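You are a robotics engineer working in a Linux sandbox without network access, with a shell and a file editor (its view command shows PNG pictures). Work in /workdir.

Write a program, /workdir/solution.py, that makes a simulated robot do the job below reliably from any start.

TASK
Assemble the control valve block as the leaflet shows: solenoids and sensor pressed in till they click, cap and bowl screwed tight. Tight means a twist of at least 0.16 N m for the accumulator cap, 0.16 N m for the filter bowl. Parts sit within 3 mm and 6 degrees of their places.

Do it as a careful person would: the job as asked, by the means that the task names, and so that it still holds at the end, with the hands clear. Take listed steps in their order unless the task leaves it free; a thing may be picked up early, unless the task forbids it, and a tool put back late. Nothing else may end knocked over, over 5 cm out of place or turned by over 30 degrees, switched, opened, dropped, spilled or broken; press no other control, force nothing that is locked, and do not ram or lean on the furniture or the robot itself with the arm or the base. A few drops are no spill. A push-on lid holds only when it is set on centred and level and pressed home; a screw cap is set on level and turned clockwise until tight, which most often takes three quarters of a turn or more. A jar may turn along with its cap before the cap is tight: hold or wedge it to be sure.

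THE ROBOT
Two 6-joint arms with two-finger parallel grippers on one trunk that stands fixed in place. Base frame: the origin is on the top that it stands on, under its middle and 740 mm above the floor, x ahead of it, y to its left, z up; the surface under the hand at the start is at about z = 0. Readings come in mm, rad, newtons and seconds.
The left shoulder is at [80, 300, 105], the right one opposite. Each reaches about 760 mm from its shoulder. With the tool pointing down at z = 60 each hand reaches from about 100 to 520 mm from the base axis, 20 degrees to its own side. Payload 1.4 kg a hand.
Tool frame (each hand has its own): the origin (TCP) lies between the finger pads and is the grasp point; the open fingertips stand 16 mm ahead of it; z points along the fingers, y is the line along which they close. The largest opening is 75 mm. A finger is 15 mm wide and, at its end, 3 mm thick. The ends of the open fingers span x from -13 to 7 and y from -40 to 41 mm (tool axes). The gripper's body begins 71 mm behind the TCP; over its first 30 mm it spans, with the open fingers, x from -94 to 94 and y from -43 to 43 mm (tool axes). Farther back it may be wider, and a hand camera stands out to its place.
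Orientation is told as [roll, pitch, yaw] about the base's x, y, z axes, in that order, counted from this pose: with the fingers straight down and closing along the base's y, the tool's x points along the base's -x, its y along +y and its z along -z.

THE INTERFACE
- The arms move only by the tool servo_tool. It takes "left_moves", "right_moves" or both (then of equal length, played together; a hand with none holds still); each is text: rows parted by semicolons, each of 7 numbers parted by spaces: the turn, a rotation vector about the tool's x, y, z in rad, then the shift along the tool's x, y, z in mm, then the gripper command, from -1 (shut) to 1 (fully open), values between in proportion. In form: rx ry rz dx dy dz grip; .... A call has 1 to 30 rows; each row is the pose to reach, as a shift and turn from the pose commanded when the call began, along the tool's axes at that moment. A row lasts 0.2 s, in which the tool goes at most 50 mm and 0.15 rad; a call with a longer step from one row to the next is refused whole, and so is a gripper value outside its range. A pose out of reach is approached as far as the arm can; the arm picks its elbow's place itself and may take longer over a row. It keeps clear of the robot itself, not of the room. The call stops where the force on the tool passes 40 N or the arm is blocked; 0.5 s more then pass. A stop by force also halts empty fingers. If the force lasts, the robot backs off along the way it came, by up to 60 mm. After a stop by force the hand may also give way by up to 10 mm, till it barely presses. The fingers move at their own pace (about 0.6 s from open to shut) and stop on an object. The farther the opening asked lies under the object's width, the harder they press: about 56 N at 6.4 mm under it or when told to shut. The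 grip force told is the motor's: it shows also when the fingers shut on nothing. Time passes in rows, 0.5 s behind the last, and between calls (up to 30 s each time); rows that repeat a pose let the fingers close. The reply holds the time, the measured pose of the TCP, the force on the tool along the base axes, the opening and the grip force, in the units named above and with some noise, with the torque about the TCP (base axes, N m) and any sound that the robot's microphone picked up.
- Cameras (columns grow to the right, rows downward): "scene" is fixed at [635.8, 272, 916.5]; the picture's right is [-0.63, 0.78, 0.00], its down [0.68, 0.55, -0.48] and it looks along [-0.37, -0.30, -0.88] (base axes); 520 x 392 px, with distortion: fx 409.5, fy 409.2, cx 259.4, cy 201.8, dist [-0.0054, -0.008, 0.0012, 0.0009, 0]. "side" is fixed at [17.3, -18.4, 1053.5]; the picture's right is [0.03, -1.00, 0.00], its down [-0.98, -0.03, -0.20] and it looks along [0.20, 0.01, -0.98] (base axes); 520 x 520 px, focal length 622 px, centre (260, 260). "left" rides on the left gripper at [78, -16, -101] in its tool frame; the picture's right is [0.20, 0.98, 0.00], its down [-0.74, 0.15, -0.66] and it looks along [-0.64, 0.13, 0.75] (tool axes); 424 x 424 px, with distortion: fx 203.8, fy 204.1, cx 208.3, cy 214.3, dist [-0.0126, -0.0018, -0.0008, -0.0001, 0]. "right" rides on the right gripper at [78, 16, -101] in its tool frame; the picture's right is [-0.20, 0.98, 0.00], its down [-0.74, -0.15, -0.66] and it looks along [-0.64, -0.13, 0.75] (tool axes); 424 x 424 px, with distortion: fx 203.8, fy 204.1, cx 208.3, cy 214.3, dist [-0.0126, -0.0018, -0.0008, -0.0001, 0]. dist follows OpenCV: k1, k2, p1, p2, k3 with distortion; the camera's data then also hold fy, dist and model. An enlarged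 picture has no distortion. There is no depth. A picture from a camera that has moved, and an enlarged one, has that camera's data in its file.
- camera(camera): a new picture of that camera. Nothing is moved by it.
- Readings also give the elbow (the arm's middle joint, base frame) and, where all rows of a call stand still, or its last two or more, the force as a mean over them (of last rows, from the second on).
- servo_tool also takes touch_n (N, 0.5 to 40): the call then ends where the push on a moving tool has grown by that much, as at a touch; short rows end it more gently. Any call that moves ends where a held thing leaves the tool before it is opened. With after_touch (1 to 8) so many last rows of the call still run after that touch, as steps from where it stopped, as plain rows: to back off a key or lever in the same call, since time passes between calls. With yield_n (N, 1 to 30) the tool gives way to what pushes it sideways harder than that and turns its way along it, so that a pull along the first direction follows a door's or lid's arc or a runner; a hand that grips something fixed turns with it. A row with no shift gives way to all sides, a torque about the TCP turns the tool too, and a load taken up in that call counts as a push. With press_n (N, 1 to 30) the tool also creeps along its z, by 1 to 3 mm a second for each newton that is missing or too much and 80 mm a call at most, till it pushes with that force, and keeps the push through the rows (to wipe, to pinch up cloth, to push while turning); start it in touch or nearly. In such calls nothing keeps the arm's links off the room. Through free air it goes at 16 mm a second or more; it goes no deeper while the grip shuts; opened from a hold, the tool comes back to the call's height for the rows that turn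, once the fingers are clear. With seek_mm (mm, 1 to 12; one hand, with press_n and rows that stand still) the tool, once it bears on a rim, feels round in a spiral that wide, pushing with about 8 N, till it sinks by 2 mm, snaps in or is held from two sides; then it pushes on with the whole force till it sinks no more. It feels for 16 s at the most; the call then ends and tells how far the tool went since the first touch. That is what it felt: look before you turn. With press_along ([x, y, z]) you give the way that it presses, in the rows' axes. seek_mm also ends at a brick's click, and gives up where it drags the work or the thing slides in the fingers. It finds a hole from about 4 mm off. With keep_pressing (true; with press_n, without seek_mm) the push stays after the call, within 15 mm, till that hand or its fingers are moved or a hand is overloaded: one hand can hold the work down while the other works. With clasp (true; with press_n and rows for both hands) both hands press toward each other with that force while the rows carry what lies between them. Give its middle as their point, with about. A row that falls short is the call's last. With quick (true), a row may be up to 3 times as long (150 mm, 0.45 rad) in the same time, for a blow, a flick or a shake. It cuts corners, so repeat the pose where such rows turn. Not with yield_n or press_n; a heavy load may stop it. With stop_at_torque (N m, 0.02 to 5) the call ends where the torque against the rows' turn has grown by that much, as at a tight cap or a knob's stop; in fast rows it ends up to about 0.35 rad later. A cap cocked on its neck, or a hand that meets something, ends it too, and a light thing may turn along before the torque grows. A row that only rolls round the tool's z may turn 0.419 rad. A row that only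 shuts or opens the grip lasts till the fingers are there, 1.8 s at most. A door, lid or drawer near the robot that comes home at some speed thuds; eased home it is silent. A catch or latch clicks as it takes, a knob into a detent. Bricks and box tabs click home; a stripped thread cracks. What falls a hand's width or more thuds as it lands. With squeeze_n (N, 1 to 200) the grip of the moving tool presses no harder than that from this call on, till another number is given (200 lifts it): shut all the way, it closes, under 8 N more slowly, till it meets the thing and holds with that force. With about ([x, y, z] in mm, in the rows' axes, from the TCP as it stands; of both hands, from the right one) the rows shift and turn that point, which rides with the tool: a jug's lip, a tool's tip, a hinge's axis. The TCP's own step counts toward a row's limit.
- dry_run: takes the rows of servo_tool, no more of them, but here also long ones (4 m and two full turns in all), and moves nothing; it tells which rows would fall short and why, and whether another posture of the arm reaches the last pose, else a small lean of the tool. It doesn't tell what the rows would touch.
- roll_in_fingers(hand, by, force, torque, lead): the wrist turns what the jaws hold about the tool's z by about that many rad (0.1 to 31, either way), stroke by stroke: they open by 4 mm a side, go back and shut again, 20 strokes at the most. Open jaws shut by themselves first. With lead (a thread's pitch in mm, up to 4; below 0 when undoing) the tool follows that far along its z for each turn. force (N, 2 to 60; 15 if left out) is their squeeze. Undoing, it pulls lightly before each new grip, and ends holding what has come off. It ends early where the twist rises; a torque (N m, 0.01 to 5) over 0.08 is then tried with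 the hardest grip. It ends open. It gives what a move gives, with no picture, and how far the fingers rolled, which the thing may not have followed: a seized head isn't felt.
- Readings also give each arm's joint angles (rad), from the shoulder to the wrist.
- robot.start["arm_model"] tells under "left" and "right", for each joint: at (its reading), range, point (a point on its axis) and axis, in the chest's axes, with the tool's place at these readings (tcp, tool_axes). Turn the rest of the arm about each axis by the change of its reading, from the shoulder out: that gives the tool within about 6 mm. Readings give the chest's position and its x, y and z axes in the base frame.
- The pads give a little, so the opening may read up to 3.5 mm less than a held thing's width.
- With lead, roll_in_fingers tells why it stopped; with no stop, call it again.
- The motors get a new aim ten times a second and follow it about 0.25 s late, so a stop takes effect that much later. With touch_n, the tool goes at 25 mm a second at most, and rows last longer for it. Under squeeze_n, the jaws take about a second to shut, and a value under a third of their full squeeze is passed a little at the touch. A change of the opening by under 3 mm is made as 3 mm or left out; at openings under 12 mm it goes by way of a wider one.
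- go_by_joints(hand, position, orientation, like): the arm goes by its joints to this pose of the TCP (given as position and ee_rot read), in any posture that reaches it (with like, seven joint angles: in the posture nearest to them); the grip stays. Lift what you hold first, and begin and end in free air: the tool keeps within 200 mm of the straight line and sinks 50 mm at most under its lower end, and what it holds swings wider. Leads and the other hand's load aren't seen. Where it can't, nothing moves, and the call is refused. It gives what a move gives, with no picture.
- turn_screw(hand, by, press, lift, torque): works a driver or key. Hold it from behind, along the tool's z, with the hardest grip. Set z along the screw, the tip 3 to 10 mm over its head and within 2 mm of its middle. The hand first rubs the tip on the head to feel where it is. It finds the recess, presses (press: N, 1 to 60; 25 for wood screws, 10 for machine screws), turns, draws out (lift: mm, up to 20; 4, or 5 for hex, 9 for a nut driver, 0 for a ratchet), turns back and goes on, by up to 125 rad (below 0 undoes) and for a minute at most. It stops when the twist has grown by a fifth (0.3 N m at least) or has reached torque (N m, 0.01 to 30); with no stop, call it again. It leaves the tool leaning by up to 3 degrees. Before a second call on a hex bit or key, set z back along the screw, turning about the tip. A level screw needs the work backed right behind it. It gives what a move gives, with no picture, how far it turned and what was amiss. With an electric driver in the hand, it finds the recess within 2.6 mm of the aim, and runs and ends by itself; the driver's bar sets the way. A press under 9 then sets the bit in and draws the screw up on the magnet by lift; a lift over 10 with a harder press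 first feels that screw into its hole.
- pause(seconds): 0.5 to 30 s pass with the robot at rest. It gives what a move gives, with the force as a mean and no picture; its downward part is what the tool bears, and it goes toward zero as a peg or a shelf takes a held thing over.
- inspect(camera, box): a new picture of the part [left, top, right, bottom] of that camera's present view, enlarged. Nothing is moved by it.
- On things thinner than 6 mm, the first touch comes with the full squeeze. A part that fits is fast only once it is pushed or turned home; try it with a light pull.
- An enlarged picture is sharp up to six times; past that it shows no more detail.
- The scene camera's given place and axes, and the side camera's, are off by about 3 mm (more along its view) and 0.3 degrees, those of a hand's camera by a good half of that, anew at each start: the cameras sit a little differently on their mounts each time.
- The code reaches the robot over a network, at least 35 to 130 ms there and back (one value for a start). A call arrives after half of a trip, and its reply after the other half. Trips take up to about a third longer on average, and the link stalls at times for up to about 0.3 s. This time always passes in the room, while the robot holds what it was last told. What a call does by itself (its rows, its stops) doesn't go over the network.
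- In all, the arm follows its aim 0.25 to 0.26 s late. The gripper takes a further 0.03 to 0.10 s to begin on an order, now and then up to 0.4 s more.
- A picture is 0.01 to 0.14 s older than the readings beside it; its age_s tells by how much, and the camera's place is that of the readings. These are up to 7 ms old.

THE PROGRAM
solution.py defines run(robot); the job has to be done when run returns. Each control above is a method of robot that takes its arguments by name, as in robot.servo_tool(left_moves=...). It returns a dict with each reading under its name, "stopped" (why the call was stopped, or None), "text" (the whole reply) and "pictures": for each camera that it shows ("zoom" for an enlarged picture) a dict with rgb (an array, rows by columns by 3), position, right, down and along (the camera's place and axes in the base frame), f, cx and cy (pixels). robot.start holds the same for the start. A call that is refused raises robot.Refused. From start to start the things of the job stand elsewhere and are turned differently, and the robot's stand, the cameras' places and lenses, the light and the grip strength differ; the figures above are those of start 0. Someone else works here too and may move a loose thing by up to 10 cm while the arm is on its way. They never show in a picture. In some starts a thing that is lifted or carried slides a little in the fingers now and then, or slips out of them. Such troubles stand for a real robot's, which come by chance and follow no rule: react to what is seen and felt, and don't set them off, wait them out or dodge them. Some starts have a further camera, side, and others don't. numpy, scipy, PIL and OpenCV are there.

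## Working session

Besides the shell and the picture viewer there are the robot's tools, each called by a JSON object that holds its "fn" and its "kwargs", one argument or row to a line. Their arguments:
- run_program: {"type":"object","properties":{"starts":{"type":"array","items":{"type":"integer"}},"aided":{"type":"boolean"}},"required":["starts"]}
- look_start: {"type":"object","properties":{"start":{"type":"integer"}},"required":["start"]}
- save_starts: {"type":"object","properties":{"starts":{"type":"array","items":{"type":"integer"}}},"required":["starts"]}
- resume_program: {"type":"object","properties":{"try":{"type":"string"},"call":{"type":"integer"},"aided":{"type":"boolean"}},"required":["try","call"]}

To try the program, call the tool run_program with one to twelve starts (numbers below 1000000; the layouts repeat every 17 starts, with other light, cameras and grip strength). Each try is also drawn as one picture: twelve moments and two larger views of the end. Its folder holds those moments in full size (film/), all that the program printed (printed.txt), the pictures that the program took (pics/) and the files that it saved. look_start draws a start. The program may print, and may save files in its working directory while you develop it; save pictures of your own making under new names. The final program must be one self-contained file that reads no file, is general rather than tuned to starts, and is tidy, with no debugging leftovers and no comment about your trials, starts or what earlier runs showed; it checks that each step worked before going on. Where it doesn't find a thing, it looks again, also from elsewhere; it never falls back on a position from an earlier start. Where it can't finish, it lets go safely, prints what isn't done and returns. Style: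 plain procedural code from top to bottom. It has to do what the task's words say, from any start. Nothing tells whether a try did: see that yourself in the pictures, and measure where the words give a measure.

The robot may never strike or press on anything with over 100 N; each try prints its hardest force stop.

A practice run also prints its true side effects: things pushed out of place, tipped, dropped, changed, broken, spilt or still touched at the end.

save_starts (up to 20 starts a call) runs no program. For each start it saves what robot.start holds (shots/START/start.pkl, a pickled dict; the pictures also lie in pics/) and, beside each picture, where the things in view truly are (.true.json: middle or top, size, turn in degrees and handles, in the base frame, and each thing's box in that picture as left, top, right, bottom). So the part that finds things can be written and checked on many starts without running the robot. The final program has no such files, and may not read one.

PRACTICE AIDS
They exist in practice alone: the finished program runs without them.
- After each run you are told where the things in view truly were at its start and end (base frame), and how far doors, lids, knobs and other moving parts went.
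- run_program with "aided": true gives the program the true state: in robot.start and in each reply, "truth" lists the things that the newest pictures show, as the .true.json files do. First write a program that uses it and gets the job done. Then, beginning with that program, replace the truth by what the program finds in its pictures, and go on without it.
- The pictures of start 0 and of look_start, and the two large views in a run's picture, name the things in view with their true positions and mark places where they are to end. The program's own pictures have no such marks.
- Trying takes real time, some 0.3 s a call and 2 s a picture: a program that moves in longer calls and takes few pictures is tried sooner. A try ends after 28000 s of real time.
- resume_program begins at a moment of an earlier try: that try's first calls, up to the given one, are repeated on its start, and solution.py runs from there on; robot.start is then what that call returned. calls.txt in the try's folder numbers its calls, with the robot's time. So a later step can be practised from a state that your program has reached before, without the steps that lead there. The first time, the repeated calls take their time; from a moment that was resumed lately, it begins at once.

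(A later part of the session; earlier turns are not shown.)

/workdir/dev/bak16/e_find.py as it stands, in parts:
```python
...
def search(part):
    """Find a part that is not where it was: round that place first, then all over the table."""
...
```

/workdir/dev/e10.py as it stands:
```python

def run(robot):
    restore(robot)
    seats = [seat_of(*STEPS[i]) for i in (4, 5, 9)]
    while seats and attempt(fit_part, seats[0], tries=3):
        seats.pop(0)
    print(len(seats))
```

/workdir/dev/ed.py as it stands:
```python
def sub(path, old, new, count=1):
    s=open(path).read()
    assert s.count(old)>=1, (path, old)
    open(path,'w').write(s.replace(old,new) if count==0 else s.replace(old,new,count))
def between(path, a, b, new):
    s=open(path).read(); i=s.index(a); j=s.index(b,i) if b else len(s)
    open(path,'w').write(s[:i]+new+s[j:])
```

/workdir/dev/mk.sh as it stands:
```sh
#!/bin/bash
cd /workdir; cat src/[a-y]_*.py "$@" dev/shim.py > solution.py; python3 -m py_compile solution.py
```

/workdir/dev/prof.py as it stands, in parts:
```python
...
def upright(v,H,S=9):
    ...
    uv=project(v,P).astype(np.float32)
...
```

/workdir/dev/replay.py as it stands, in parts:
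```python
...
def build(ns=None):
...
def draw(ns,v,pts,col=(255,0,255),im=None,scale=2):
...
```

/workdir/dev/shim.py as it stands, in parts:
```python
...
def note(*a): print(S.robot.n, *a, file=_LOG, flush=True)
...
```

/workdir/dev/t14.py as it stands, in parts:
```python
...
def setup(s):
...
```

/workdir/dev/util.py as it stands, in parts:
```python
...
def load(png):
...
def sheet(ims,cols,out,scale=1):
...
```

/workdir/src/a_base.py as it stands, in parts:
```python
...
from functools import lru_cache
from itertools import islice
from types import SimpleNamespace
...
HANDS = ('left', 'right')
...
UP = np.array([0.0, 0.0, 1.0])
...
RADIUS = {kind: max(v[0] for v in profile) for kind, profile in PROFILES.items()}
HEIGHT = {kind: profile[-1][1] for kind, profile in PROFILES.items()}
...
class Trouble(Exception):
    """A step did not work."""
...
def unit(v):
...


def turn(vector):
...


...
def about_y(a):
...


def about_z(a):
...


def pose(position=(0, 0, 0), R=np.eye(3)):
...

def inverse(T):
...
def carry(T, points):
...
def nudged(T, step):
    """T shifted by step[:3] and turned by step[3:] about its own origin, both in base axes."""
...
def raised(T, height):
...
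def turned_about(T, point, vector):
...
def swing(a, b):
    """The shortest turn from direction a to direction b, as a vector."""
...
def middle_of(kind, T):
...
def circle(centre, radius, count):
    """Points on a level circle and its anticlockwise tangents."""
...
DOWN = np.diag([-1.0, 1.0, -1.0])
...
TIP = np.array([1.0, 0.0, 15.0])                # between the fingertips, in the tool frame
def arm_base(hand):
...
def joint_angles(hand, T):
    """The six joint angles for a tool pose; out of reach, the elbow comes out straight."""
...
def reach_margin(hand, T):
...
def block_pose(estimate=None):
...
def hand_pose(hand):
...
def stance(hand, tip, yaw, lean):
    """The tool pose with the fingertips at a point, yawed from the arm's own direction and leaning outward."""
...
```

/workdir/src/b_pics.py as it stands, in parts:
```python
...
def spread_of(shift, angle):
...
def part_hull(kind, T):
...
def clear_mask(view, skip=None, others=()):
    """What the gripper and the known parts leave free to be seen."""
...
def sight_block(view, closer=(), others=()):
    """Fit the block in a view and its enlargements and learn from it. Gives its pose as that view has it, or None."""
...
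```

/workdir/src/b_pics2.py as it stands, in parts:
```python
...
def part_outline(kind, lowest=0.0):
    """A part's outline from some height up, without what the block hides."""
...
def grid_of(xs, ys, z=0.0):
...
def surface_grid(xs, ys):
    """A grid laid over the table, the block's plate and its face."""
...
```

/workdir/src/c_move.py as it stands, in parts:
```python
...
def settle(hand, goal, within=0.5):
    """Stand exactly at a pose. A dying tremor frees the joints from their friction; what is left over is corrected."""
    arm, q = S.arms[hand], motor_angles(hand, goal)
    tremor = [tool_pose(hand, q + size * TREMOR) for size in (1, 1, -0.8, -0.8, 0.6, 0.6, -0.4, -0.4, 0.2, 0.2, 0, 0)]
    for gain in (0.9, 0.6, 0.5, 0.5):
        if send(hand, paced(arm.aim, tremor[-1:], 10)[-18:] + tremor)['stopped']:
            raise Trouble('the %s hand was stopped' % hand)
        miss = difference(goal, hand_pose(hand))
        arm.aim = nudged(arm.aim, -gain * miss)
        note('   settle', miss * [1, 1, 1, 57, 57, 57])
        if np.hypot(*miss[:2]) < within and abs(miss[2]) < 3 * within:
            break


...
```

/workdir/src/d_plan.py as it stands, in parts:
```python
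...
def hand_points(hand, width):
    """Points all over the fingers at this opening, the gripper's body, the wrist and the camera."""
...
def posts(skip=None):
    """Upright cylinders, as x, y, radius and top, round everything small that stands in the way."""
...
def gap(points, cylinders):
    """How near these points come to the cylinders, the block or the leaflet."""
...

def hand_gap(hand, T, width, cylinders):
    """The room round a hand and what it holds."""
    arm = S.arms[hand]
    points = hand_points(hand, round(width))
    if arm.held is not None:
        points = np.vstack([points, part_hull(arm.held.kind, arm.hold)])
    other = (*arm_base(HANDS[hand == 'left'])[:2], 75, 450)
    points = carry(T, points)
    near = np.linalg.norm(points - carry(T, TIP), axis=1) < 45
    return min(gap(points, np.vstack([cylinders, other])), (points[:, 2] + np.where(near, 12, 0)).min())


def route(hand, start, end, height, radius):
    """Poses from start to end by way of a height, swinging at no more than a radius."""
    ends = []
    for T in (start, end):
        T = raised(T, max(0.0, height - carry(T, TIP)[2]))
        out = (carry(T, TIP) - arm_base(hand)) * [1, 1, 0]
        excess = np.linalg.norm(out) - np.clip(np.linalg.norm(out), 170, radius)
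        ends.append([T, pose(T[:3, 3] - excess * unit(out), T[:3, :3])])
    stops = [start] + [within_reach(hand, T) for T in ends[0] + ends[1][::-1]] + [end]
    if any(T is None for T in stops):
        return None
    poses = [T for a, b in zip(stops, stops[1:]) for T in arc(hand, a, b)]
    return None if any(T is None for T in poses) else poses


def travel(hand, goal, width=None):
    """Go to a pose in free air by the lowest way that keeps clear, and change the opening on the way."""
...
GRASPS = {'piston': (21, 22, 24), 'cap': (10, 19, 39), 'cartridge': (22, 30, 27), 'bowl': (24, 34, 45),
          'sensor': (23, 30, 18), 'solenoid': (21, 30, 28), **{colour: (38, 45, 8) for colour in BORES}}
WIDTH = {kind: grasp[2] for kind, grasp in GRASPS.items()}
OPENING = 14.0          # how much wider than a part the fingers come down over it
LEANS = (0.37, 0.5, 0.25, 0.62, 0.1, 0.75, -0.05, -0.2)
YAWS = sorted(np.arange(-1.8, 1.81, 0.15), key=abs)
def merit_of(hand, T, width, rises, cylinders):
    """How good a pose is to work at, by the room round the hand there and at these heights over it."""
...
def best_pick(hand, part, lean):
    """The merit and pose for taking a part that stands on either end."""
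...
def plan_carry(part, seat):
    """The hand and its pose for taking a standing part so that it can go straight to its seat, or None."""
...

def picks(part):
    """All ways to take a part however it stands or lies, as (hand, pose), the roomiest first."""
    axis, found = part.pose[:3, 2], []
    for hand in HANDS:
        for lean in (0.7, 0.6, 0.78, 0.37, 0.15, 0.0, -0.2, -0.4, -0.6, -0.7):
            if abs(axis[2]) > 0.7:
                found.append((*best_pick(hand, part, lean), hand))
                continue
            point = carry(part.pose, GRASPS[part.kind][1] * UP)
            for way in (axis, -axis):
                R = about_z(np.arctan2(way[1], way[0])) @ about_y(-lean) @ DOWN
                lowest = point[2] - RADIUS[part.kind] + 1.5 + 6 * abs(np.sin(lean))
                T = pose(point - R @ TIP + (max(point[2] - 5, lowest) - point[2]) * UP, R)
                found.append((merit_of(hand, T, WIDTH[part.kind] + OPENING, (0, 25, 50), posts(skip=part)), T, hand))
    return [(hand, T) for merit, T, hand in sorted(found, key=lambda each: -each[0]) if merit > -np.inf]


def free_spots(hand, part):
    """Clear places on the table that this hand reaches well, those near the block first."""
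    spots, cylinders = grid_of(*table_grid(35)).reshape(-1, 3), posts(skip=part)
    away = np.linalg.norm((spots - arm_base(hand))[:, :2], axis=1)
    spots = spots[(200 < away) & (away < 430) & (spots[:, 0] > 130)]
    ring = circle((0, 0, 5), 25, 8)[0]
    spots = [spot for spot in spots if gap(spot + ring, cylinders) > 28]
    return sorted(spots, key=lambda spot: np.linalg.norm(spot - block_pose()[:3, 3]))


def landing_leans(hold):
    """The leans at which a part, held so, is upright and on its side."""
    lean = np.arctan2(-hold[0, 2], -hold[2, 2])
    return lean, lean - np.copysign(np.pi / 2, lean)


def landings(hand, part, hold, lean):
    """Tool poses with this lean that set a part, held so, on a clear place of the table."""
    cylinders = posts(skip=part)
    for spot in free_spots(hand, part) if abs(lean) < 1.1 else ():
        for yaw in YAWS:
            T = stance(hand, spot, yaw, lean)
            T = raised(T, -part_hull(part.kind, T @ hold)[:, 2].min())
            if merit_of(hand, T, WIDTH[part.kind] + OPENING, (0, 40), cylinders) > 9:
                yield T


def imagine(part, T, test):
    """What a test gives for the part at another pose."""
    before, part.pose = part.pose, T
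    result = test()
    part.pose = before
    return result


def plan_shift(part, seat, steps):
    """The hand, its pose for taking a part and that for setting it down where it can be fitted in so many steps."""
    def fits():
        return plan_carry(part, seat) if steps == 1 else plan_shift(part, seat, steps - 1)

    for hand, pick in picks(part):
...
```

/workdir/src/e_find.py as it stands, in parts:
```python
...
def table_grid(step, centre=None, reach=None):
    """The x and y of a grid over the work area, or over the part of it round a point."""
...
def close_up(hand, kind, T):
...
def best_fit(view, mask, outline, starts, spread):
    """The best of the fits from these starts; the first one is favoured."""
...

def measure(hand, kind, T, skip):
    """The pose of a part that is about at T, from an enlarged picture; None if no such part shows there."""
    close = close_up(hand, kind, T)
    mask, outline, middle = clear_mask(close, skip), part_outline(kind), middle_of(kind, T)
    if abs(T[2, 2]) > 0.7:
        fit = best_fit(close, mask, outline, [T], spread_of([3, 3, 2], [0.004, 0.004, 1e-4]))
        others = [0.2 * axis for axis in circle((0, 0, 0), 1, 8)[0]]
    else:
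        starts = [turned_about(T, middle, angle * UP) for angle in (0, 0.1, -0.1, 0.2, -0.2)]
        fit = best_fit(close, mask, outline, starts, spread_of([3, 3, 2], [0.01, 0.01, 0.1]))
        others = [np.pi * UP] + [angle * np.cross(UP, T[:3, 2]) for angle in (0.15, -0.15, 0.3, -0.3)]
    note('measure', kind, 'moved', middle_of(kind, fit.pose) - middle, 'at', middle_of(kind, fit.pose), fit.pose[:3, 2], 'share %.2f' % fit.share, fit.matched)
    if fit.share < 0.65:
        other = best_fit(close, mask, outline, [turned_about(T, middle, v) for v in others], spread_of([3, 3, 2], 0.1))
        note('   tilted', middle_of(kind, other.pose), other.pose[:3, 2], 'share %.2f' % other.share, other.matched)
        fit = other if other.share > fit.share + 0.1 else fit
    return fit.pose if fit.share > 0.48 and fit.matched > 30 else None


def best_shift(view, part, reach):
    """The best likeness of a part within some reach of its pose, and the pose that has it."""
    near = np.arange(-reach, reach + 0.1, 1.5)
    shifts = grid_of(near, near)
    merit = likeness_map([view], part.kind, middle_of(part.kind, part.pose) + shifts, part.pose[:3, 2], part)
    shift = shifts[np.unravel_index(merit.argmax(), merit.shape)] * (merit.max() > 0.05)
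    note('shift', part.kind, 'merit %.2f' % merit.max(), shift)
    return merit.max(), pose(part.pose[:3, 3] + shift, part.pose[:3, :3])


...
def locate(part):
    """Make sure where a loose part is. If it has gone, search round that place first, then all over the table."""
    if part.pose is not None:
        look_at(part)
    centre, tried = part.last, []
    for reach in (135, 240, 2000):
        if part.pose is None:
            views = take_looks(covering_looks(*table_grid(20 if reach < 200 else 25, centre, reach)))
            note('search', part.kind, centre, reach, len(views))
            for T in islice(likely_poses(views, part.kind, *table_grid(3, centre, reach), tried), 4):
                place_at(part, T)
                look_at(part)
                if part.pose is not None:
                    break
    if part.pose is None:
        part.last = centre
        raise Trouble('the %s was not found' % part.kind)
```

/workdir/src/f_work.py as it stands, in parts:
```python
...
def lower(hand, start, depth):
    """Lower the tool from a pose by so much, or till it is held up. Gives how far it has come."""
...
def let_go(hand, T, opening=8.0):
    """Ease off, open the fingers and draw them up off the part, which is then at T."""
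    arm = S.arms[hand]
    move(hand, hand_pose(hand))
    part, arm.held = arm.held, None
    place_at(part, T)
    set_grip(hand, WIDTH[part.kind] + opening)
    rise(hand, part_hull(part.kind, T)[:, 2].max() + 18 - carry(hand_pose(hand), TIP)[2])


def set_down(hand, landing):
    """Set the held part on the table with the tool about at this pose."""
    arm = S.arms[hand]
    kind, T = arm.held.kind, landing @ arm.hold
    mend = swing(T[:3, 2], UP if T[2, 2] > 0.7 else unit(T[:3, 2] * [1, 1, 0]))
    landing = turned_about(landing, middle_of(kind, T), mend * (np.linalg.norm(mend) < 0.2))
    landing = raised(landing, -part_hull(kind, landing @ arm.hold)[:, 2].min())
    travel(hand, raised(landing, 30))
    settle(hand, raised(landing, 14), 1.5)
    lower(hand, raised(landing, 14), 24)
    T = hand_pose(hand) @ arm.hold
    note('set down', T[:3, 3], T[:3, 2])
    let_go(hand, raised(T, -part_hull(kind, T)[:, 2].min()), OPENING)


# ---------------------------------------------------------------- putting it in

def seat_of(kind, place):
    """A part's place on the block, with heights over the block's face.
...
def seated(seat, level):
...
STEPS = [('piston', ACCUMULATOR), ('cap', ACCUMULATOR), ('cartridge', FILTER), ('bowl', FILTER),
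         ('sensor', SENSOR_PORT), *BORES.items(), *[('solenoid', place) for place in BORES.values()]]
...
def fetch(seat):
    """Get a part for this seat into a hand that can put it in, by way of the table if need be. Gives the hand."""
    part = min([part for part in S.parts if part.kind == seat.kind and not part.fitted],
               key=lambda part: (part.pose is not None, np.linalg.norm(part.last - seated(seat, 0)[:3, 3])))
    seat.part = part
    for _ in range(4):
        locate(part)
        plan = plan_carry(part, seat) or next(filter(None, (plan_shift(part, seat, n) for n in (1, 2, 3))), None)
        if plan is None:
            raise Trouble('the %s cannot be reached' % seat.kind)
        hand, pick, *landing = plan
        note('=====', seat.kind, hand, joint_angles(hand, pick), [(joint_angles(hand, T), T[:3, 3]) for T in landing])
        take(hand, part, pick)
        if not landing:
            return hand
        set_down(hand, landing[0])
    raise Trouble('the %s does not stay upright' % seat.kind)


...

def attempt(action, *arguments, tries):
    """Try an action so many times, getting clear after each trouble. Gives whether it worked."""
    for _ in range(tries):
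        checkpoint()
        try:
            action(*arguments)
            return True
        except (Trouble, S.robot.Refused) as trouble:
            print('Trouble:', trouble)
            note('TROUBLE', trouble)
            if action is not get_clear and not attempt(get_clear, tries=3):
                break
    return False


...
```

```bash
cd /workdir; cut -c1-190 runs/017_start8/notes.txt | head -120
```

```text
3 shift sensor merit 0.15 [ 1.5 -6.   0. ]
4 measure sensor moved [-0.39 -0.13  0.3 ] at [257.11 303.48  22.3 ] [ 0. -0.  1.] share 0.21 49
4    tilted [256.87 303.35  21.9 ] [-0.01 -0.16  0.99] share 0.23 52
13 search sensor [256.   309.62   0.  ] 135 4
13    candidate sensor merit 0.15 [268.  194.9  22. ] [0. 0. 1.]
16 shift sensor merit 0.09 [-7.5 -1.5  0. ]
17 measure sensor moved [ 0.69  0.22 -0.33] at [261.19 193.62  21.67] [-0.  0.  1.] share 0.07 17
17    tilted [261.3  193.2   21.99] [ 0.01 -0.18  0.98] share 0.11 26
17    candidate sensor merit 0.12 [262.  302.9  22. ] [0. 0. 1.]
19 shift sensor merit 0.14 [-10.5   3.    0. ]
20 measure sensor moved [-0.22 -0.68 -0.08] at [251.28 305.22  21.92] [-0.  0.  1.] share 0.24 55
20    tilted [251.56 304.76  21.44] [-0.08 -0.19  0.98] share 0.27 61
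20    candidate sensor merit 0.11 [259.  221.9  22. ] [0. 0. 1.]
22 shift sensor merit 0.08 [-3. -9.  0.]
23 measure sensor moved [ 0.4  -0.96 -0.3 ] at [256.4  211.94  21.7 ] [-0. -0.  1.] share 0.08 18
23    tilted [256.46 212.13  21.84] [-0.01 -0.22  0.98] share 0.08 18
23    candidate sensor merit 0.11 [271.  305.9  10.5] [-1.  0.  0.]
25 shift sensor merit 0.15 [-7.5  0.   0. ]
26 measure sensor moved [ 0.82 -0.03  0.5 ] at [264.32 305.87  11.  ] [-0.99  0.17  0.  ] share 0.21 52
26    tilted [262.4  305.76  10.47] [-0.96  0.08  0.26] share 0.22 53
43 search sensor [256.   309.62   0.  ] 240 8
43    candidate sensor merit 0.18 [268.   152.86  22.  ] [0. 0. 1.]
46 shift sensor merit 0.16 [-4.5  1.5  0. ]
47 measure sensor moved [ 0.2  -0.94 -0.19] at [263.7  153.42  21.81] [-0. -0.  1.] share 0.10 23
47    tilted [263.71 153.89  22.73] [-0.21  0.02  0.98] share 0.18 41
47    candidate sensor merit 0.16 [256.   284.86  22.  ] [0. 0. 1.]
49 shift sensor merit 0.14 [0.  1.5 0. ]
50 measure sensor moved [ 0.56 -0.99  0.19] at [256.56 285.37  22.19] [0. 0. 1.] share 0.20 27
50    tilted [254.84 285.21  21.73] [0.13 0.15 0.98] share 0.26 38
50    candidate sensor merit 0.12 [265.   296.86  10.5 ] [0.2  0.98 0.  ]
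52 shift sensor merit 0.07 [-6.  0.  0.]
53 measure sensor moved [-0.41 -0.39  0.18] at [258.59 296.47  10.68] [0.01 1.   0.  ] share 0.40 74
53    tilted [258.64 294.58  10.56] [ 0.17  0.94 -0.29] share 0.30 50
53    candidate sensor merit 0.11 [259.   248.86  22.  ] [0. 0. 1.]
55 shift sensor merit 0.08 [-1.5  3.   0. ]
56 measure sensor moved [-0.43 -1.26  0.27] at [257.07 250.6   22.27] [ 0. -0.  1.] share 0.05 8
56    tilted [257.68 251.43  22.1 ] [-0.18  0.08  0.98] share 0.09 16
95 search sensor [256.   309.62   0.  ] 2000 19
95    candidate sensor merit 0.20 [388.   -57.28  34.  ] [0. 0. 1.]
97 shift sensor merit 0.23 [ 0. -9.  0.]
98 measure sensor moved [-0.6  -0.57  0.04] at [387.4  -66.85  34.04] [-0.  0.  1.] share 0.45 110
98    tilted [389.44 -64.81  31.68] [-0.19  0.02  0.98] share 0.61 147
98 ===== sensor right [0.6  0.59 1.35 1.1  1.67 0.58] []
100    settle [ 0.65  0.04 -3.73 -0.34  0.37  0.2 ]
102    settle [-3.71 -6.11 -7.98 -1.69  1.32 -0.01]
103    settle [-3.96 -4.93 -7.85 -1.35  1.   -0.18]
104    settle [-1.91 -8.87 -5.84 -2.37  0.97  0.12]
105    settle [-2.6  -9.06 -5.45 -2.41  1.01 -0.28]
106    !! None True  0.0 [-2.2 -1.8 -0.5]
106 width 0.0
107 TROUBLE the fingers missed the sensor
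111 shift sensor merit 0.07 [12.  -1.5  0. ]
112 measure sensor moved [-1.28  0.06 -0.08] at [400.15 -66.25  31.6 ] [-0.18  0.02  0.98] share 0.11 28
112    tilted [401.79 -66.76  31.39] [-0.33 -0.12  0.94] share 0.14 34
125 search sensor [389.44 -64.81  31.68] 135 6
125    candidate sensor merit 0.29 [430.   -45.38  10.5 ] [0.71 0.71 0.  ]
128 shift sensor merit 0.35 [-1.5  0.   0. ]
129 measure sensor moved [ 2.09  0.75 -1.67] at [430.59 -44.63   8.83] [ 0.72  0.69 -0.  ] share 0.62 130
129    tilted [429.2  -45.79   9.9 ] [ 0.73  0.68 -0.1 ] share 0.87 177
129 TROUBLE the sensor cannot be reached
133 shift sensor merit 0.32 [0. 0. 0.]
134 measure sensor moved [-0.11  0.4  -0.1 ] at [429.09 -45.39   9.8 ] [ 0.73  0.68 -0.1 ] share 0.87 177
134 TROUBLE the sensor cannot be reached
```

```bash
cd /workdir; cat > dev/rv.py <<'E'
"""replays a run's log: views at given calls with the state of the last checkpoint (estimate as stored there)"""
from replay import *
def state_at(run,call):
    ns_=sorted(int(f.split('_')[-1][:-4]) for f in glob.glob(run+'/state_*.pkl'))
    return pickle.load(open(run+'/state_%d.pkl'%max(n for n in ns_ if n<=call),'rb'))
def views_at(ns,run,calls,state=None):
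    S=ns['S']; vars(S).update(state or state_at(run,max(calls))); out={}
    log=pickle.load(open(run+'/log.pkl','rb'))
    fs=sorted(glob.glob(run+'/pics/*.png'), key=lambda f:(int(os.path.basename(f).split('_')[0]),f))
    rest=[f for f in fs if not os.path.basename(f).startswith('000')]
    k=len(rest)-sum(name in('camera','inspect') for n,name,kw,r,dt in log)
    for n,name,kw,r,dt in log:
        if name in('camera','inspect'):
            if n in calls:
                p=dict(list(r['cams'].values())[0]); p['rgb']=np.array(Image.open(rest[k]).convert('RGB'))
                out[n]=ns['make_view'](kw['camera'],p)
            k+=1
        elif 'left_position' in r: ns['take_readings'](r)
    return out
def overlay(ns,v,kind,T,col=(255,0,255),im=None):
    pts=ns['carry'](T,ns['part_outline'](kind)(T,v.pose[:3,3])[0])
    return draw(ns,v,pts,col,im)
E
cat > dev/t15.py <<'E'
from rv import *
ns=build(globals())
run='../runs/017_start8'
V=views_at(ns,run,[97,98,128,129],state_at(run,107))
sight_block(V[97],[V[98]])
def P(mid,ax): 
    ax=unit(np.array(ax,float)); return pose(np.array(mid)-22*ax,turn(swing(UP,ax)))
im=overlay(ns,V[98],'sensor',P([389.44,-64.81,31.68],[-.19,.02,.98]))
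part=[p for p in S.parts if p.kind=='sensor'][0]
for z in (22,26,30,34):
  eye=V[98].pose[:3,3]; m=np.array([389.44,-64.81,31.68]); m=eye+(m-eye)*(z-eye[2])/(m[2]-eye[2])
  f=best_fit(V[98],clear_mask(V[98],part),part_outline('sensor'),[P(m,0.2*a+UP) for a in circle((0,0,0),1,8)[0]],spread_of([3,3,2],.1))
  print(z,middle_of('sensor',f.pose),f.pose[:3,2],f.share,f.matched)
  if z==22: im2=overlay(ns,V[98],'sensor',f.pose,(0,255,0))
print(eye)
sheet([draw(ns,V[97],np.zeros((1,3))),im,im2,overlay(ns,V[129],'sensor',P([429.2,-45.79,9.9],[.73,.68,-.1]))],2,'/tmp/a.png',.75)
E
cd dev; python3 t15.py
```

```text
22 [389.61 -56.44  22.49] [-0.21  0.09  0.97] 0.9183673469387755 225
26 [389.63 -56.85  22.92] [-0.21  0.08  0.97] 0.9227642276422764 227
30 [389.64 -57.42  23.55] [-0.21  0.08  0.97] 0.8861788617886179 218
34 [389.52 -64.4   31.28] [-0.19  0.02  0.98] 0.6446280991735537 156
[ 396.78 -234.75  200.73]
```

View /tmp/a.png

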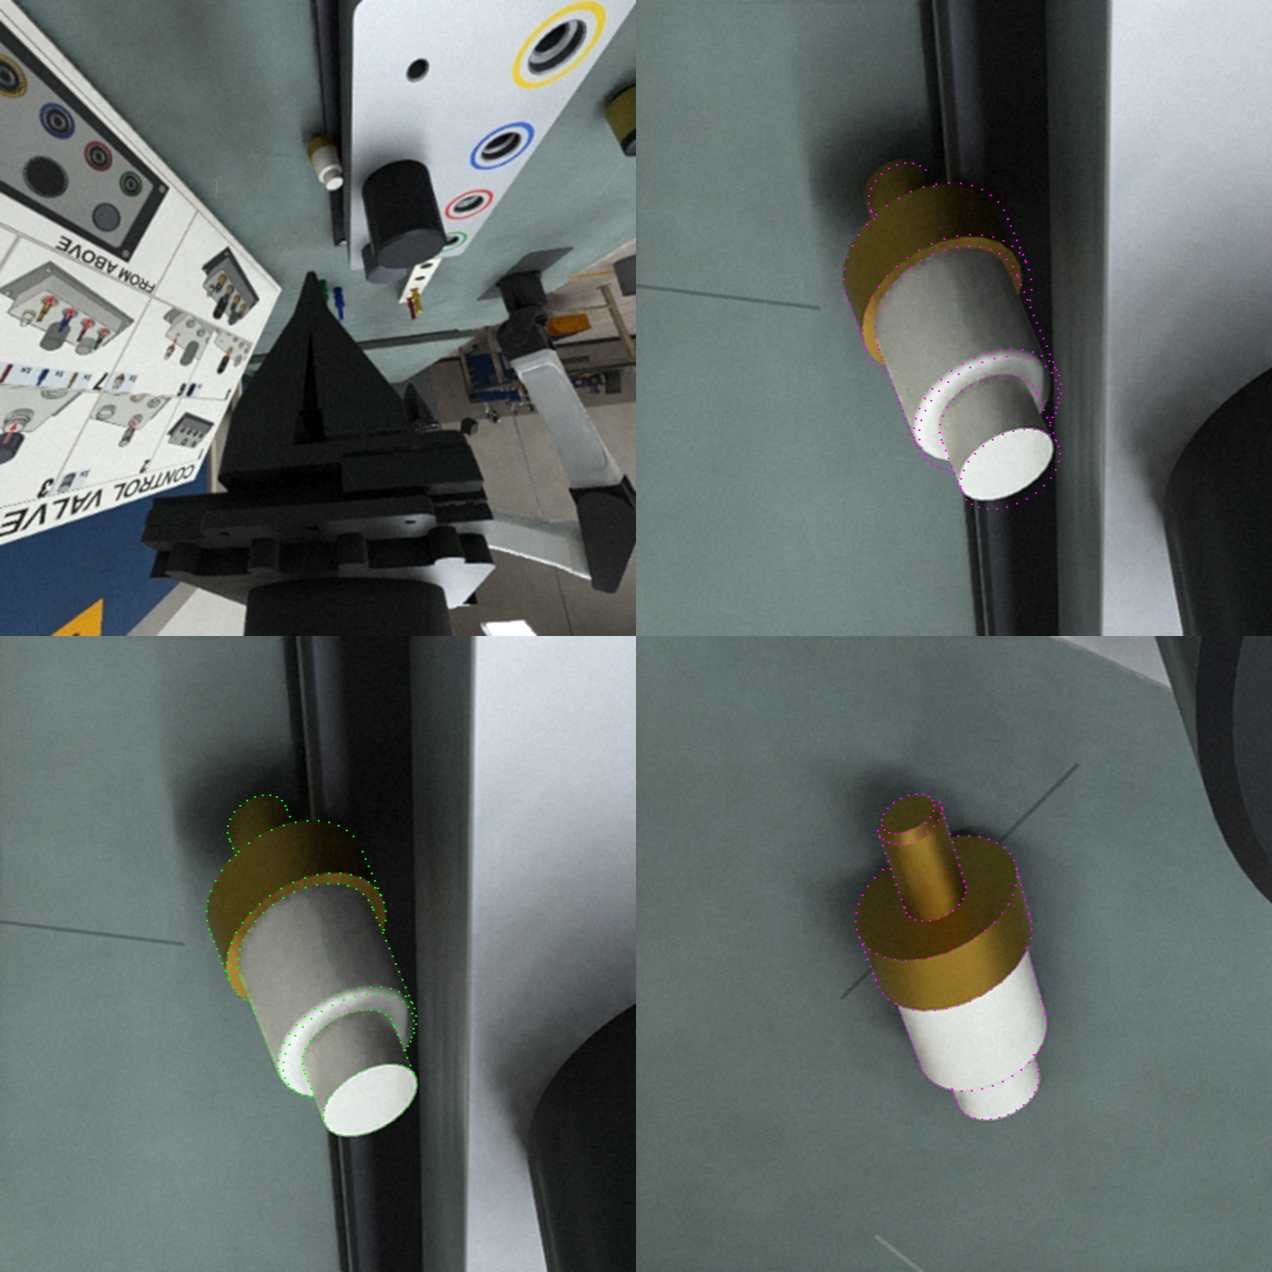

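```bash
cd /workdir; python3 - <<'E'
import re,glob,numpy as np
m=[]
for f in glob.glob('runs/016*/notes.txt'):
    for l in open(f):
        if ' settle ' in l: m.append([float(x) for x in re.search(r'\[(.*)\]',l).group(1).split()][:3])
m=np.array(m); n=np.linalg.norm(m,axis=1); print(len(n),np.percentile(n,[50,90,99,100]), m[np.argsort(-n)[:6]])
E
cat > dev/t16.py <<'E'
from rv import *
ns=build(globals())
run='../runs/017_start8'
vars(S).update(state_at(run,135))
part=[p for p in S.parts if p.kind=='sensor'][0]; print(part.pose, S.leaflet[:3,3])
seat=seat_of(*STEPS[4])
P=picks(part)
for h,T in P:
    hold=inverse(T)@part.pose; print(h,landing_leans(hold),joint_angles(h,T),[len(list(islice(landings(h,part,hold,l),40))) for l in landing_leans(hold)])
E
cd dev; python3 t16.py
```

```text
331 [ 1.19373364  2.31103873  4.40326558 10.33795918] [[-1.97 -1.26 10.07]
 [ 0.34  1.61  4.99]
 [ 1.77  2.09  4.32]
 [-2.09 -2.92  2.77]
 [ 0.49  2.29  3.36]
 [ 0.95 -2.05  3.27]]
[[  0.44  -0.53   0.73 413.13]
 [ -0.56   0.47   0.68 -60.38]
 [ -0.7   -0.71  -0.1   11.89]
 [  0.     0.     0.     1.  ]] [500.24 -13.38   0.  ]
```

```bash
cd /workdir; grep -B6 -A4 "10.07" runs/016*/notes.txt | cut -c1-170; cat >> dev/t16.py <<'E'
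axis=part.pose[:3,2]
for hand in HANDS:
  for lean in (0.7, 0.37, 0.15, 0.0, -0.2, -0.4):
    point = carry(part.pose, GRASPS[part.kind][1] * UP)
    for way in (axis, -axis):
        R = about_z(np.arctan2(way[1], way[0])) @ about_y(-lean) @ DOWN
        lowest = point[2] - RADIUS[part.kind] + 1.5 + 6 * abs(np.sin(lean))
        T = pose(point - R @ TIP + (max(point[2] - 5, lowest) - point[2]) * UP, R)
        print(hand,lean,way[0]>0,[round(reach_margin(hand,raised(T,r)),2) for r in (0,25,50)],[round(hand_gap(hand,raised(T,r),32,posts(part)),1) for r in (0,25,50)])
E
cd dev; python3 t16.py | grep True
```

```text
runs/016_start0/notes.txt-755 press 18 [-0.46 -0.13 -3.01] [-5.1 -5.2 16.7] heard: snap
runs/016_start0/notes.txt-757    !! None True  36.5 [-0.7 -3.2  9. ]
runs/016_start0/notes.txt-760 seat solenoid [ 0.27  0.13 -0.12] [0.25 0.46] share 0.77 147
runs/016_start0/notes.txt-768 search solenoid 135 4 merit 0.52 [ 463.   -185.27   26.5 ] [0. 0. 1.]
runs/016_start0/notes.txt-768 ===== solenoid right [0.28 0.42 1.68 0.67 1.57 0.  ] []
runs/016_start0/notes.txt-771 examine solenoid merit 0.51 moved [-0.71 -1.02 -0.06] at [ 462.29 -186.3    26.44] [-0.  0.  1.] share 0.75 196
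runs/016_start0/notes.txt:772    settle [-1.97 -1.26 10.07  0.3  -0.15 -0.18]
runs/016_start0/notes.txt-773    settle [ 1.22 -0.94  1.63 -0.18 -0.25  0.04]
runs/016_start0/notes.txt-774    settle [ 0.03  0.03 -0.55 -0.14  0.13  0.21]
runs/016_start0/notes.txt-777 examine solenoid merit 0.43 moved [-0.28  1.71  0.39] at [ 462.01 -184.59   26.83] [-0.  0.  1.] share 0.73 196
runs/016_start0/notes.txt-778    settle [ 0.44  0.16 -1.69 -0.08 -0.03  0.04]
--
runs/016_start3/notes.txt-95 regard [0.06 0.39 0.09 0.02 0.03 0.08]
runs/016_start3/notes.txt-96    settle [ 0.13 -0.72  0.76 -0.07 -0.09  0.33]
runs/016_start3/notes.txt-97    settle [ 0.22  0.09 -0.33  0.    0.14 -0.36]
runs/016_start3/notes.txt-97    lower [-0.22 -0.09  0.33] lag 0.3 [ 0.   0.  -1.2]
runs/016_start3/notes.txt-98    lower [ 0.61  0.62 -2.37] lag 1.6 [ 1.  -1.5  1.8]
runs/016_start3/notes.txt-99    lower [ 0.15 -0.57 -5.68] lag 2.3 [ 0.  -0.2  0.2]
runs/016_start3/notes.txt:100    lower [  0.11  -0.26 -10.07] lag 1.9 [-0.7  0.6  0.3]
runs/016_start3/notes.txt-101    lower [ -0.52  -0.25 -14.27] lag 1.7 [0.5 0.3 0.9]
runs/016_start3/notes.txt-102    lower [ -0.19  -0.45 -16.88] lag 3.1 [-0.9  0.2  0.2]
runs/016_start3/notes.txt-103    lower [ -1.05  -0.24 -18.97] lag 5.0 [0.8 0.  3.8]
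runs/016_start3/notes.txt-104    lower [ -0.95   0.06 -19.27] lag 8.7 [0.  0.4 8.4]
left 0.7 True [np.float64(-0.1), np.float64(-0.31), np.float64(-0.32)] [np.float64(-28.6), np.float64(-13.4), np.float64(0.3)]
left 0.37 True [np.float64(-0.03), np.float64(-0.31), np.float64(-0.31)] [np.float64(7.0), np.float64(12.3), np.float64(20.6)]
left 0.15 True [np.float64(-0.09), np.float64(-0.31), np.float64(-0.31)] [np.float64(14.1), np.float64(24.1), np.float64(30.0)]
left 0.0 True [np.float64(-0.31), np.float64(-0.31), np.float64(-0.31)] [np.float64(15.0), np.float64(24.2), np.float64(30.0)]
left -0.2 True [np.float64(-0.31), np.float64(-0.31), np.float64(-0.31)] [np.float64(-5.1), np.float64(9.6), np.float64(24.3)]
left -0.4 True [np.float64(-0.31), np.float64(-0.31), np.float64(-0.34)] [np.float64(-32.4), np.float64(-17.7), np.float64(-3.0)]
right 0.7 True [np.float64(0.97), np.float64(1.02), np.float64(1.09)] [np.float64(-38.4), np.float64(-13.4), np.float64(-0.4)]
right 0.37 True [np.float64(0.75), np.float64(0.66), np.float64(0.57)] [np.float64(-9.9), np.float64(-4.6), np.float64(14.9)]
right 0.15 True [np.float64(0.35), np.float64(0.26), np.float64(0.15)] [np.float64(-8.6), np.float64(8.2), np.float64(30.0)]
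right 0.0 True [np.float64(0.01), np.float64(-0.14), np.float64(-0.32)] [np.float64(-3.0), np.float64(22.0), np.float64(30.0)]
right -0.2 True [np.float64(-0.35), np.float64(-0.39), np.float64(-0.44)] [np.float64(-5.1), np.float64(9.6), np.float64(24.3)]
right -0.4 True [np.float64(-0.49), np.float64(-0.53), np.float64(-0.57)] [np.float64(-32.4), np.float64(-17.7), np.float64(-3.0)]
```

```bash
cd /workdir; PYTHONPATH=dev python3 - <<'E'
from ed import *
p='src/d_plan.py'
between(p,"def picks(part)","def free_spots",'''def lying_pick(part, way, lean, roll):
    """The tool pose for taking a lying part, leaning one way along it and rolled about it; None if that is too flat."""
    point = carry(part.pose, GRASPS[part.kind][1] * UP)
    R = turn(roll * way) @ about_z(np.arctan2(way[1], way[0])) @ about_y(-lean) @ DOWN
    floor = part_hull(part.kind, part.pose)[:, 2].min()
    lowest = floor + 1.5 + 6 * abs(np.sin(lean)) + (WIDTH[part.kind] + OPENING) / 2 * abs(np.sin(roll))
    deeper = min(5.0, point[2] - lowest)
    return pose(point + deeper * turn(roll * way) @ -UP - R @ TIP, R) if deeper > -1.5 else None


def picks(part):
    """All ways to take a part however it stands or lies, as (hand, pose), the roomiest first."""
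    axis, cylinders, found = part.pose[:3, 2], posts(skip=part), []
    for hand, lean in product(HANDS, (0.7, 0.6, 0.78, 0.5, 0.37, 0.15, 0.0, -0.2, -0.4, -0.55, -0.63, -0.7)):
        if abs(axis[2]) > 0.7:
            found.append((*best_pick(hand, part, lean), hand))
            continue
        for way in (axis, -axis):
            poses = [(roll, lying_pick(part, way, lean, roll)) for roll in (0, 0.25, -0.25, 0.5, -0.5)]
            found.append(max([(merit_of(hand, T, WIDTH[part.kind] + OPENING, (0, 25, 50), cylinders) - 12 * abs(roll),
                               T, hand) for roll, T in poses if T is not None] + [(-np.inf, None, hand)],
                             key=lambda each: each[0]))
    return [(hand, T) for merit, T, hand in sorted(found, key=lambda each: -each[0]) if merit > -np.inf]


''')
sub('src/a_base.py',"from itertools import islice","from itertools import islice, product")
p='src/c_move.py'
sub(p,"""        arm.aim = nudged(arm.aim, -gain * miss)
""","""        if gain < 0.9 and np.linalg.norm(miss[:3]) > 4.5:
            raise Trouble('the %s hand is held up' % hand)
        arm.aim = nudged(arm.aim, -gain * miss)
""")
p='src/e_find.py'
between(p,"def measure(","def best_shift",'''def measure(hand, kind, T, skip):
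    """The pose of a part that is about at T, from an enlarged picture; None if no such part shows there.

    A poor fit is tried again with the part tilted, the other way round, nearer and farther.
    """
    close = close_up(hand, kind, T)
    mask, outline, middle = clear_mask(close, skip), part_outline(kind), middle_of(kind, T)
    if abs(T[2, 2]) > 0.7:
        fit = best_fit(close, mask, outline, [T], spread_of([3, 3, 2], [0.004, 0.004, 1e-4]))
        turns = [0.2 * axis for axis in circle((0, 0, 0), 1, 8)[0]]
    else:
        starts = [turned_about(T, middle, angle * UP) for angle in (0, 0.1, -0.1, 0.2, -0.2)]
        fit = best_fit(close, mask, outline, starts, spread_of([3, 3, 2], [0.01, 0.01, 0.1]))
        turns = [np.pi * UP] + [angle * np.cross(UP, T[:3, 2]) for angle in (0.15, -0.15, 0.3, -0.3)]
    note('measure', kind, 'moved', middle_of(kind, fit.pose) - middle, 'at', middle_of(kind, fit.pose), fit.pose[:3, 2], 'share %.2f' % fit.share, fit.matched)
    if fit.share < 0.75:
        spread, ray = spread_of(3, 0.1), unit(middle - close.pose[:3, 3])
        other = best_fit(close, mask, outline, [turned_about(T, middle, vector) for vector in turns], spread)
        starts = [pose(each.pose[:3, 3] + way * ray, each.pose[:3, :3])
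                  for each in (other, fit) for way in (0, 7, -7, 14, -14)]
        other = best_fit(close, mask, outline, starts, spread)
        note('   other', middle_of(kind, other.pose), other.pose[:3, 2], 'share %.2f' % other.share, other.matched)
        fit = other if other.share > fit.share + 0.1 else fit
    return fit.pose if fit.share > 0.5 and fit.matched > 30 else None


''')
sub(p,"tried), 4):","tried), 4 if reach < 500 else 8):")
E
cat > dev/t17.py <<'E'
"""planner statistics for dropped parts"""
from t14 import *
import collections
rng=np.random.default_rng(int(sys.argv[1]) if len(sys.argv)>1 else 0); C=collections.Counter(); T0=time.time()
for s in range(17):
    th=setup(s); y=[p for p in S.parts if p.kind=='yellow'][0].pose[:2,3]
    S.estimate[:3]=y[0]+49,y[1]-285,0
    for kind,place in STEPS:
        seat=seat_of(kind,place)
        part=min([p for p in S.parts if p.kind==kind and not p.fitted],key=lambda p:np.linalg.norm(p.last-seated(seat,0)[:3,3])); seat.part=part
        if rng.random()<.4:
            while True:
                t=rng.random(); mid=part.last*(1-t)+t*seated(seat,0)[:3,3]+rng.normal(0,35,3)
                a=rng.uniform(0,6.28); axis=np.array([np.cos(a),np.sin(a),0]); inv=kind in('cap','bowl') and rng.random()<.3
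                if inv: axis=-UP
                mid[2]=surface_grid([mid[0]],[mid[1]])[0,0,2]+(HEIGHT[kind]/2 if inv else RADIUS[kind])
                T=pose(mid-axis*HEIGHT[kind]/2,turn(swing(UP,axis)))
                if gap(part_hull(kind,T)+.5*UP,posts(part))>0 and not 20<mid[2]-RADIUS[kind]<50: break
            part.pose=T; t=time.time(); r=None
            for n in (1,2,3):
                r=plan_shift(part,seat,n)
                if r: break
            C[n if r else 'X']+=1
            if not r or time.time()-t>10: print(s,kind,n if r else 'X','inv'*inv,mid-[*S.estimate[:2],0],axis[:2],len(picks(part)),'%.0fs'%(time.time()-t),flush=True)
        part.pose=seated(seat,seat.home); part.fitted=True
print(C,time.time()-T0)
E
cd dev; python3 t16.py | head -14 | tail -9; timeout 550 python3 t17.py
```

```text
left (np.float64(1.4662712501632267), np.float64(-0.10452507663166988)) [0.56 0.82 1.15 0.97 1.32 1.34] [0, 40]
right (np.float64(2.0362712501632267), np.float64(0.4654749233683302)) [ 0.5   0.62  1.44  0.77  1.26 -0.14] [0, 40]
left (np.float64(1.6662712501632266), np.float64(0.09547492336833008)) [0.63 0.76 1.23 0.91 1.53 1.42] [0, 40]
left (np.float64(1.8162712501632268), np.float64(0.2454749233683302)) [0.69 0.73 1.26 0.89 1.69 1.47] [0, 40]
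left 0.7 True [np.float64(-0.1), np.float64(-0.31), np.float64(-0.32)] [np.float64(-28.6), np.float64(-13.4), np.float64(0.3)]
left 0.7 False [np.float64(-0.36), np.float64(-0.4), np.float64(-0.44)] [np.float64(-33.7), np.float64(-19.0), np.float64(-4.2)]
left 0.37 True [np.float64(-0.03), np.float64(-0.31), np.float64(-0.31)] [np.float64(7.0), np.float64(12.3), np.float64(20.6)]
left 0.37 False [np.float64(-0.31), np.float64(-0.31), np.float64(-0.34)] [np.float64(1.0), np.float64(11.8), np.float64(20.4)]
left 0.15 True [np.float64(-0.09), np.float64(-0.31), np.float64(-0.31)] [np.float64(14.1), np.float64(24.1), np.float64(30.0)]
```

```bash
cd /workdir; PYTHONPATH=dev python3 - <<'E'
from ed import *
p='src/d_plan.py'
between(p,"def free_spots(",None,'''def free_spots(hand, part):
    """Clear places on the table that this hand reaches well, the roomiest and those near the block first."""
    spots, cylinders = grid_of(*table_grid(35)).reshape(-1, 3), posts(skip=part)
    away = np.linalg.norm((spots - arm_base(hand))[:, :2], axis=1)
    spots = spots[(200 < away) & (away < 430) & (spots[:, 0] > 130)]
    inner, outer = (circle((0, 0, 5), radius, 12)[0] for radius in (25, 70))
    spots = [spot for spot in spots if gap(spot + inner, cylinders) > 28]
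    return sorted(spots, key=lambda spot: np.linalg.norm(spot - block_pose()[:3, 3]) - 4 * gap(spot + outer, cylinders))


def landings(hand, part, hold, quarters, first=()):
    """Ways to set a part, held so, on the table, as ((spot, yaw), tool pose); those given come first.

    It ends so many quarter turns from upright. A squat part may be let go a little askew, to keep the hand clear.
    """
    lean, slack = np.arctan2(-hold[0, 2], -hold[2, 2]), ASKEW.get(part.kind, 0)
    lean -= quarters * np.copysign(np.pi / 2, lean)
    lean += np.clip(np.clip(lean, -0.7, 0.8) - lean, -slack, slack)
    width, cylinders, level = WIDTH[part.kind] + OPENING, posts(skip=part), stance(hand, np.zeros(3), 0, lean)
    height = -part_hull(part.kind, level @ hold)[:, 2].min()
    if abs(lean) < 1.1 and hand_gap(hand, raised(level, height), width, None) > 7:
        for spot, yaw in chain(first, product(free_spots(hand, part), YAWS)):
            T = stance(hand, spot + height * UP, yaw, lean)
            if merit_of(hand, T, width, (0, 40), cylinders) > 7:
                yield (spot, yaw), T


def at_rest(kind, T):
    """The pose in which a part comes to rest on the table when it is let go at T."""
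    axis = UP * np.sign(T[2, 2]) if abs(T[2, 2]) > 0.7 else unit(T[:3, 2] * [1, 1, 0])
    T = turned_about(T, middle_of(kind, T), swing(T[:3, 2], axis))
    return raised(T, -part_hull(kind, T)[:, 2].min())


def imagine(part, T, test):
    """What a test gives for the part at another pose."""
    before, part.pose = part.pose, T
    result = test()
    part.pose = before
    return result


def plan_shift(part, seat, quarters):
    """The hand, its pose for taking a part, and a way to set it down: upright, or on its side to be stood up next."""
    def serves():
        return plan_shift(part, seat, 0) if quarters else plan_carry(part, seat)

    tries = 0
    for hand, pick in picks(part):
        hold = inverse(pick) @ part.pose
        for way, T in islice(landings(hand, part, hold, quarters), 0, 48, 6):
            tries += 1
            if tries < 40 and imagine(part, at_rest(part.kind, T @ hold), serves):
                return hand, pick, quarters, way
    return None
''')
sub(p,"LEANS = (0.37","ASKEW = {'cap': 0.35, 'bowl': 0.25, 'piston': 0.2, 'cartridge': 0.15, 'solenoid': 0.1}\nLEANS = (0.37")
between(p,"def hand_gap(","def route(",'''def hand_gap(hand, T, width, cylinders):
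    """The room round a hand and what it holds; without cylinders, only that over the table."""
    arm = S.arms[hand]
    points = hand_points(hand, round(width))
    if arm.held is not None:
        points = np.vstack([points, part_hull(arm.held.kind, arm.hold)])
    points = carry(T, points)
    room = (points[:, 2] + np.where(np.linalg.norm(points - carry(T, TIP), axis=1) < 45, 12, 0)).min()
    other_arm = (*arm_base(HANDS[hand == 'left'])[:2], 75, 450)
    return room if cylinders is None else min(room, gap(points, np.vstack([cylinders, other_arm])))


''')
sub('src/a_base.py',"from itertools import islice, product","from itertools import chain, islice, product")
p='src/f_work.py'
between(p,"def set_down(","# ---------------------------------------------------------------- putting",'''def set_down(hand, quarters=0, *first):
    """Set the held part on the table, so many quarter turns from upright if that can be done."""
    arm = S.arms[hand]
    part, arm.held = arm.held, None
    landing = next((T for turns in (quarters, 0, 1, 2) for _, T in landings(hand, part, arm.hold, turns, first)), None)
    arm.held = part
    if landing is None:
        raise Trouble('there is no place for the %s' % part.kind)
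    travel(hand, raised(landing, 30))
    settle(hand, raised(landing, 12), 1.5)
    lower(hand, raised(landing, 12), 22)
    note('set down', (hand_pose(hand) @ arm.hold)[:3, 3], (hand_pose(hand) @ arm.hold)[:3, 2])
    let_go(hand, at_rest(part.kind, hand_pose(hand) @ arm.hold), OPENING)


''')
sub(p,"""        plan = plan_carry(part, seat) or next(filter(None, (plan_shift(part, seat, n) for n in (1, 2, 3))), None)
""","""        plan = plan_carry(part, seat) or plan_shift(part, seat, 0) or plan_shift(part, seat, 1)
""")
sub(p,", [(joint_angles(hand, T), T[:3, 3]) for T in landing])",", landing)")
sub(p,"set_down(hand, landing[0])","set_down(hand, *landing)")
between(p,"""        part, arm.held = arm.held, None
        leans""","def attempt","        set_down(hand)\n\n\n")
E
sed -i 's/for n in (1,2,3):/for n in (0,1):/' dev/t17.py dev/t14.py; cd dev; timeout 550 python3 t17.py
```

```text
0 green X  [-14.84  22.71  63.  ] [ 0.65 -0.76] 0 0s
0 blue X  [42.19 25.58 64.  ] [ 0.91 -0.41] 0 0s
2 solenoid X  [-12.47 -29.51  70.  ] [ 0.48 -0.88] 0 0s
3 blue X  [-39.16  31.76  64.  ] [ 0.97 -0.24] 0 0s
3 yellow X  [12.29 24.08 62.  ] [-0.98  0.17] 0 0s
4 green X  [-41.85 103.6   63.  ] [ 0.19 -0.98] 0 0s
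4 solenoid X  [ -0.48 -84.88  70.  ] [ 0.43 -0.9 ] 0 0s
6 solenoid X  [-20.12  71.62  70.  ] [-0.33 -0.94] 0 0s
7 piston X  [ 67.13 218.34  12.  ] [ 0.94 -0.34] 0 0s
7 bowl X  [109.32 -54.1   22.5 ] [ 0.99 -0.11] 0 0s
9 red X  [-55.01 145.82   5.  ] [ 1.   -0.09] 0 0s
10 red X  [ 28.97 102.73  61.  ] [-0.83 -0.56] 0 0s
10 solenoid X  [-16.37 -23.16  70.  ] [0.17 0.99] 0 0s
11 green X  [-28.    61.26  63.  ] [-0.45 -0.89] 0 0s
11 solenoid X  [  9.85 -67.09  70.  ] [-0.52 -0.86] 0 0s
12 green X  [-36.6  102.89  63.  ] [-0.51 -0.86] 0 0s
14 piston X  [ 58.82 -14.36  68.  ] [-0.12 -0.99] 0 0s
Counter({0: 30, 1: 24, 'X': 17}) 21.860331058502197
```

```bash
cd /workdir; PYTHONPATH=dev python3 - <<'E'
from ed import *
sub('src/d_plan.py',"lowest = floor + 1.5 + 6","lowest = floor + 3 + 6")
sub('dev/e10.py',"    seats = [","    p = [p for p in S.parts if p.kind == 'sensor'][0]; p.pose = None; p.last = np.array([390., -40, 20])\n    seats = [")
E
dev/mk.sh /tmp/r.py dev/e10.py
```

```text
(no output)
```

{"fn": "resume_program", "kwargs": {
  "try": "016_start8",
  "call": 441
}}

```text
start 8: the program ran to its end; ended at 893 s after 142 calls; force stops 0; side effects: none; picture: runs/018_start8/film.png
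truly, at the start (base frame, mm): green valve spool middle [405.0, 198.0, 28.0], turned -21.0 degrees; red valve spool middle [260.0, 275.0, 32.0], turned -90.0 degrees; blue valve spool middle [382.0, 235.0, 28.0], turned 150.0 degrees; yellow valve spool middle [260.0, 235.0, 32.0], turned -90.0 degrees; accumulator piston middle [197.0, 77.0, 17.0], turned -82.0 degrees; filter cartridge middle [423.0, 76.0, 23.0], turned 134.0 degrees; shift solenoid middle [159.0, -49.0, 27.0], turned -168.0 degrees; shift solenoid middle [319.0, -322.0, 27.0], turned -95.0 degrees; shift solenoid middle [228.0, -267.0, 27.0], turned -24.0 degrees; shift solenoid middle [308.0, -260.0, 27.0], turned -173.0 degrees; accumulator cap middle [139.0, 137.0, 14.0], turned -140.0 degrees; filter bowl middle [533.0, 325.0, 26.0], turned -63.0 degrees; pressure sensor middle [384.0, -57.0, 22.0], turned -33.0 degrees; small seal box middle [635.0, -470.0, 24.0], turned -92.0 degrees; small seal bin middle [653.0, -470.0, 38.0], turned -91.0 degrees; leaflet middle [594.0, 0.0, 133.0], turned -82.0 degrees
truly, at the end (base frame, mm): green valve spool middle [278.0, 31.0, 44.0], turned -34.0 degrees; red valve spool middle [260.0, 275.0, 32.0], turned -90.0 degrees; blue valve spool middle [382.0, 235.0, 28.0], turned 150.0 degrees; yellow valve spool middle [260.0, 235.0, 32.0], turned -90.0 degrees; shift solenoid middle [278.0, 31.0, 77.0], turned -147.0 degrees; shift solenoid middle [319.0, -322.0, 27.0], turned -95.0 degrees; shift solenoid middle [228.0, -267.0, 27.0], turned -24.0 degrees; shift solenoid middle [308.0, -260.0, 27.0], turned -173.0 degrees; accumulator cap middle [340.0, 25.0, 70.0], turned -171.0 degrees; filter bowl middle [340.0, -58.0, 82.0], turned -116.0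 degrees; pressure sensor middle [340.0, -132.0, 66.0], turned -31.0 degrees; leaflet middle [594.0, 0.0, 133.0], turned -82.0 degrees; small seal box middle [635.0, -470.0, 24.0], turned -92.0 degrees; small plug box middle [635.0, -600.0, 24.0], turned -90.0 degrees; small seal bin middle [653.0, -470.0, 38.0], turned -91.0 degrees
Trouble: the sensor cannot be reached
0
```

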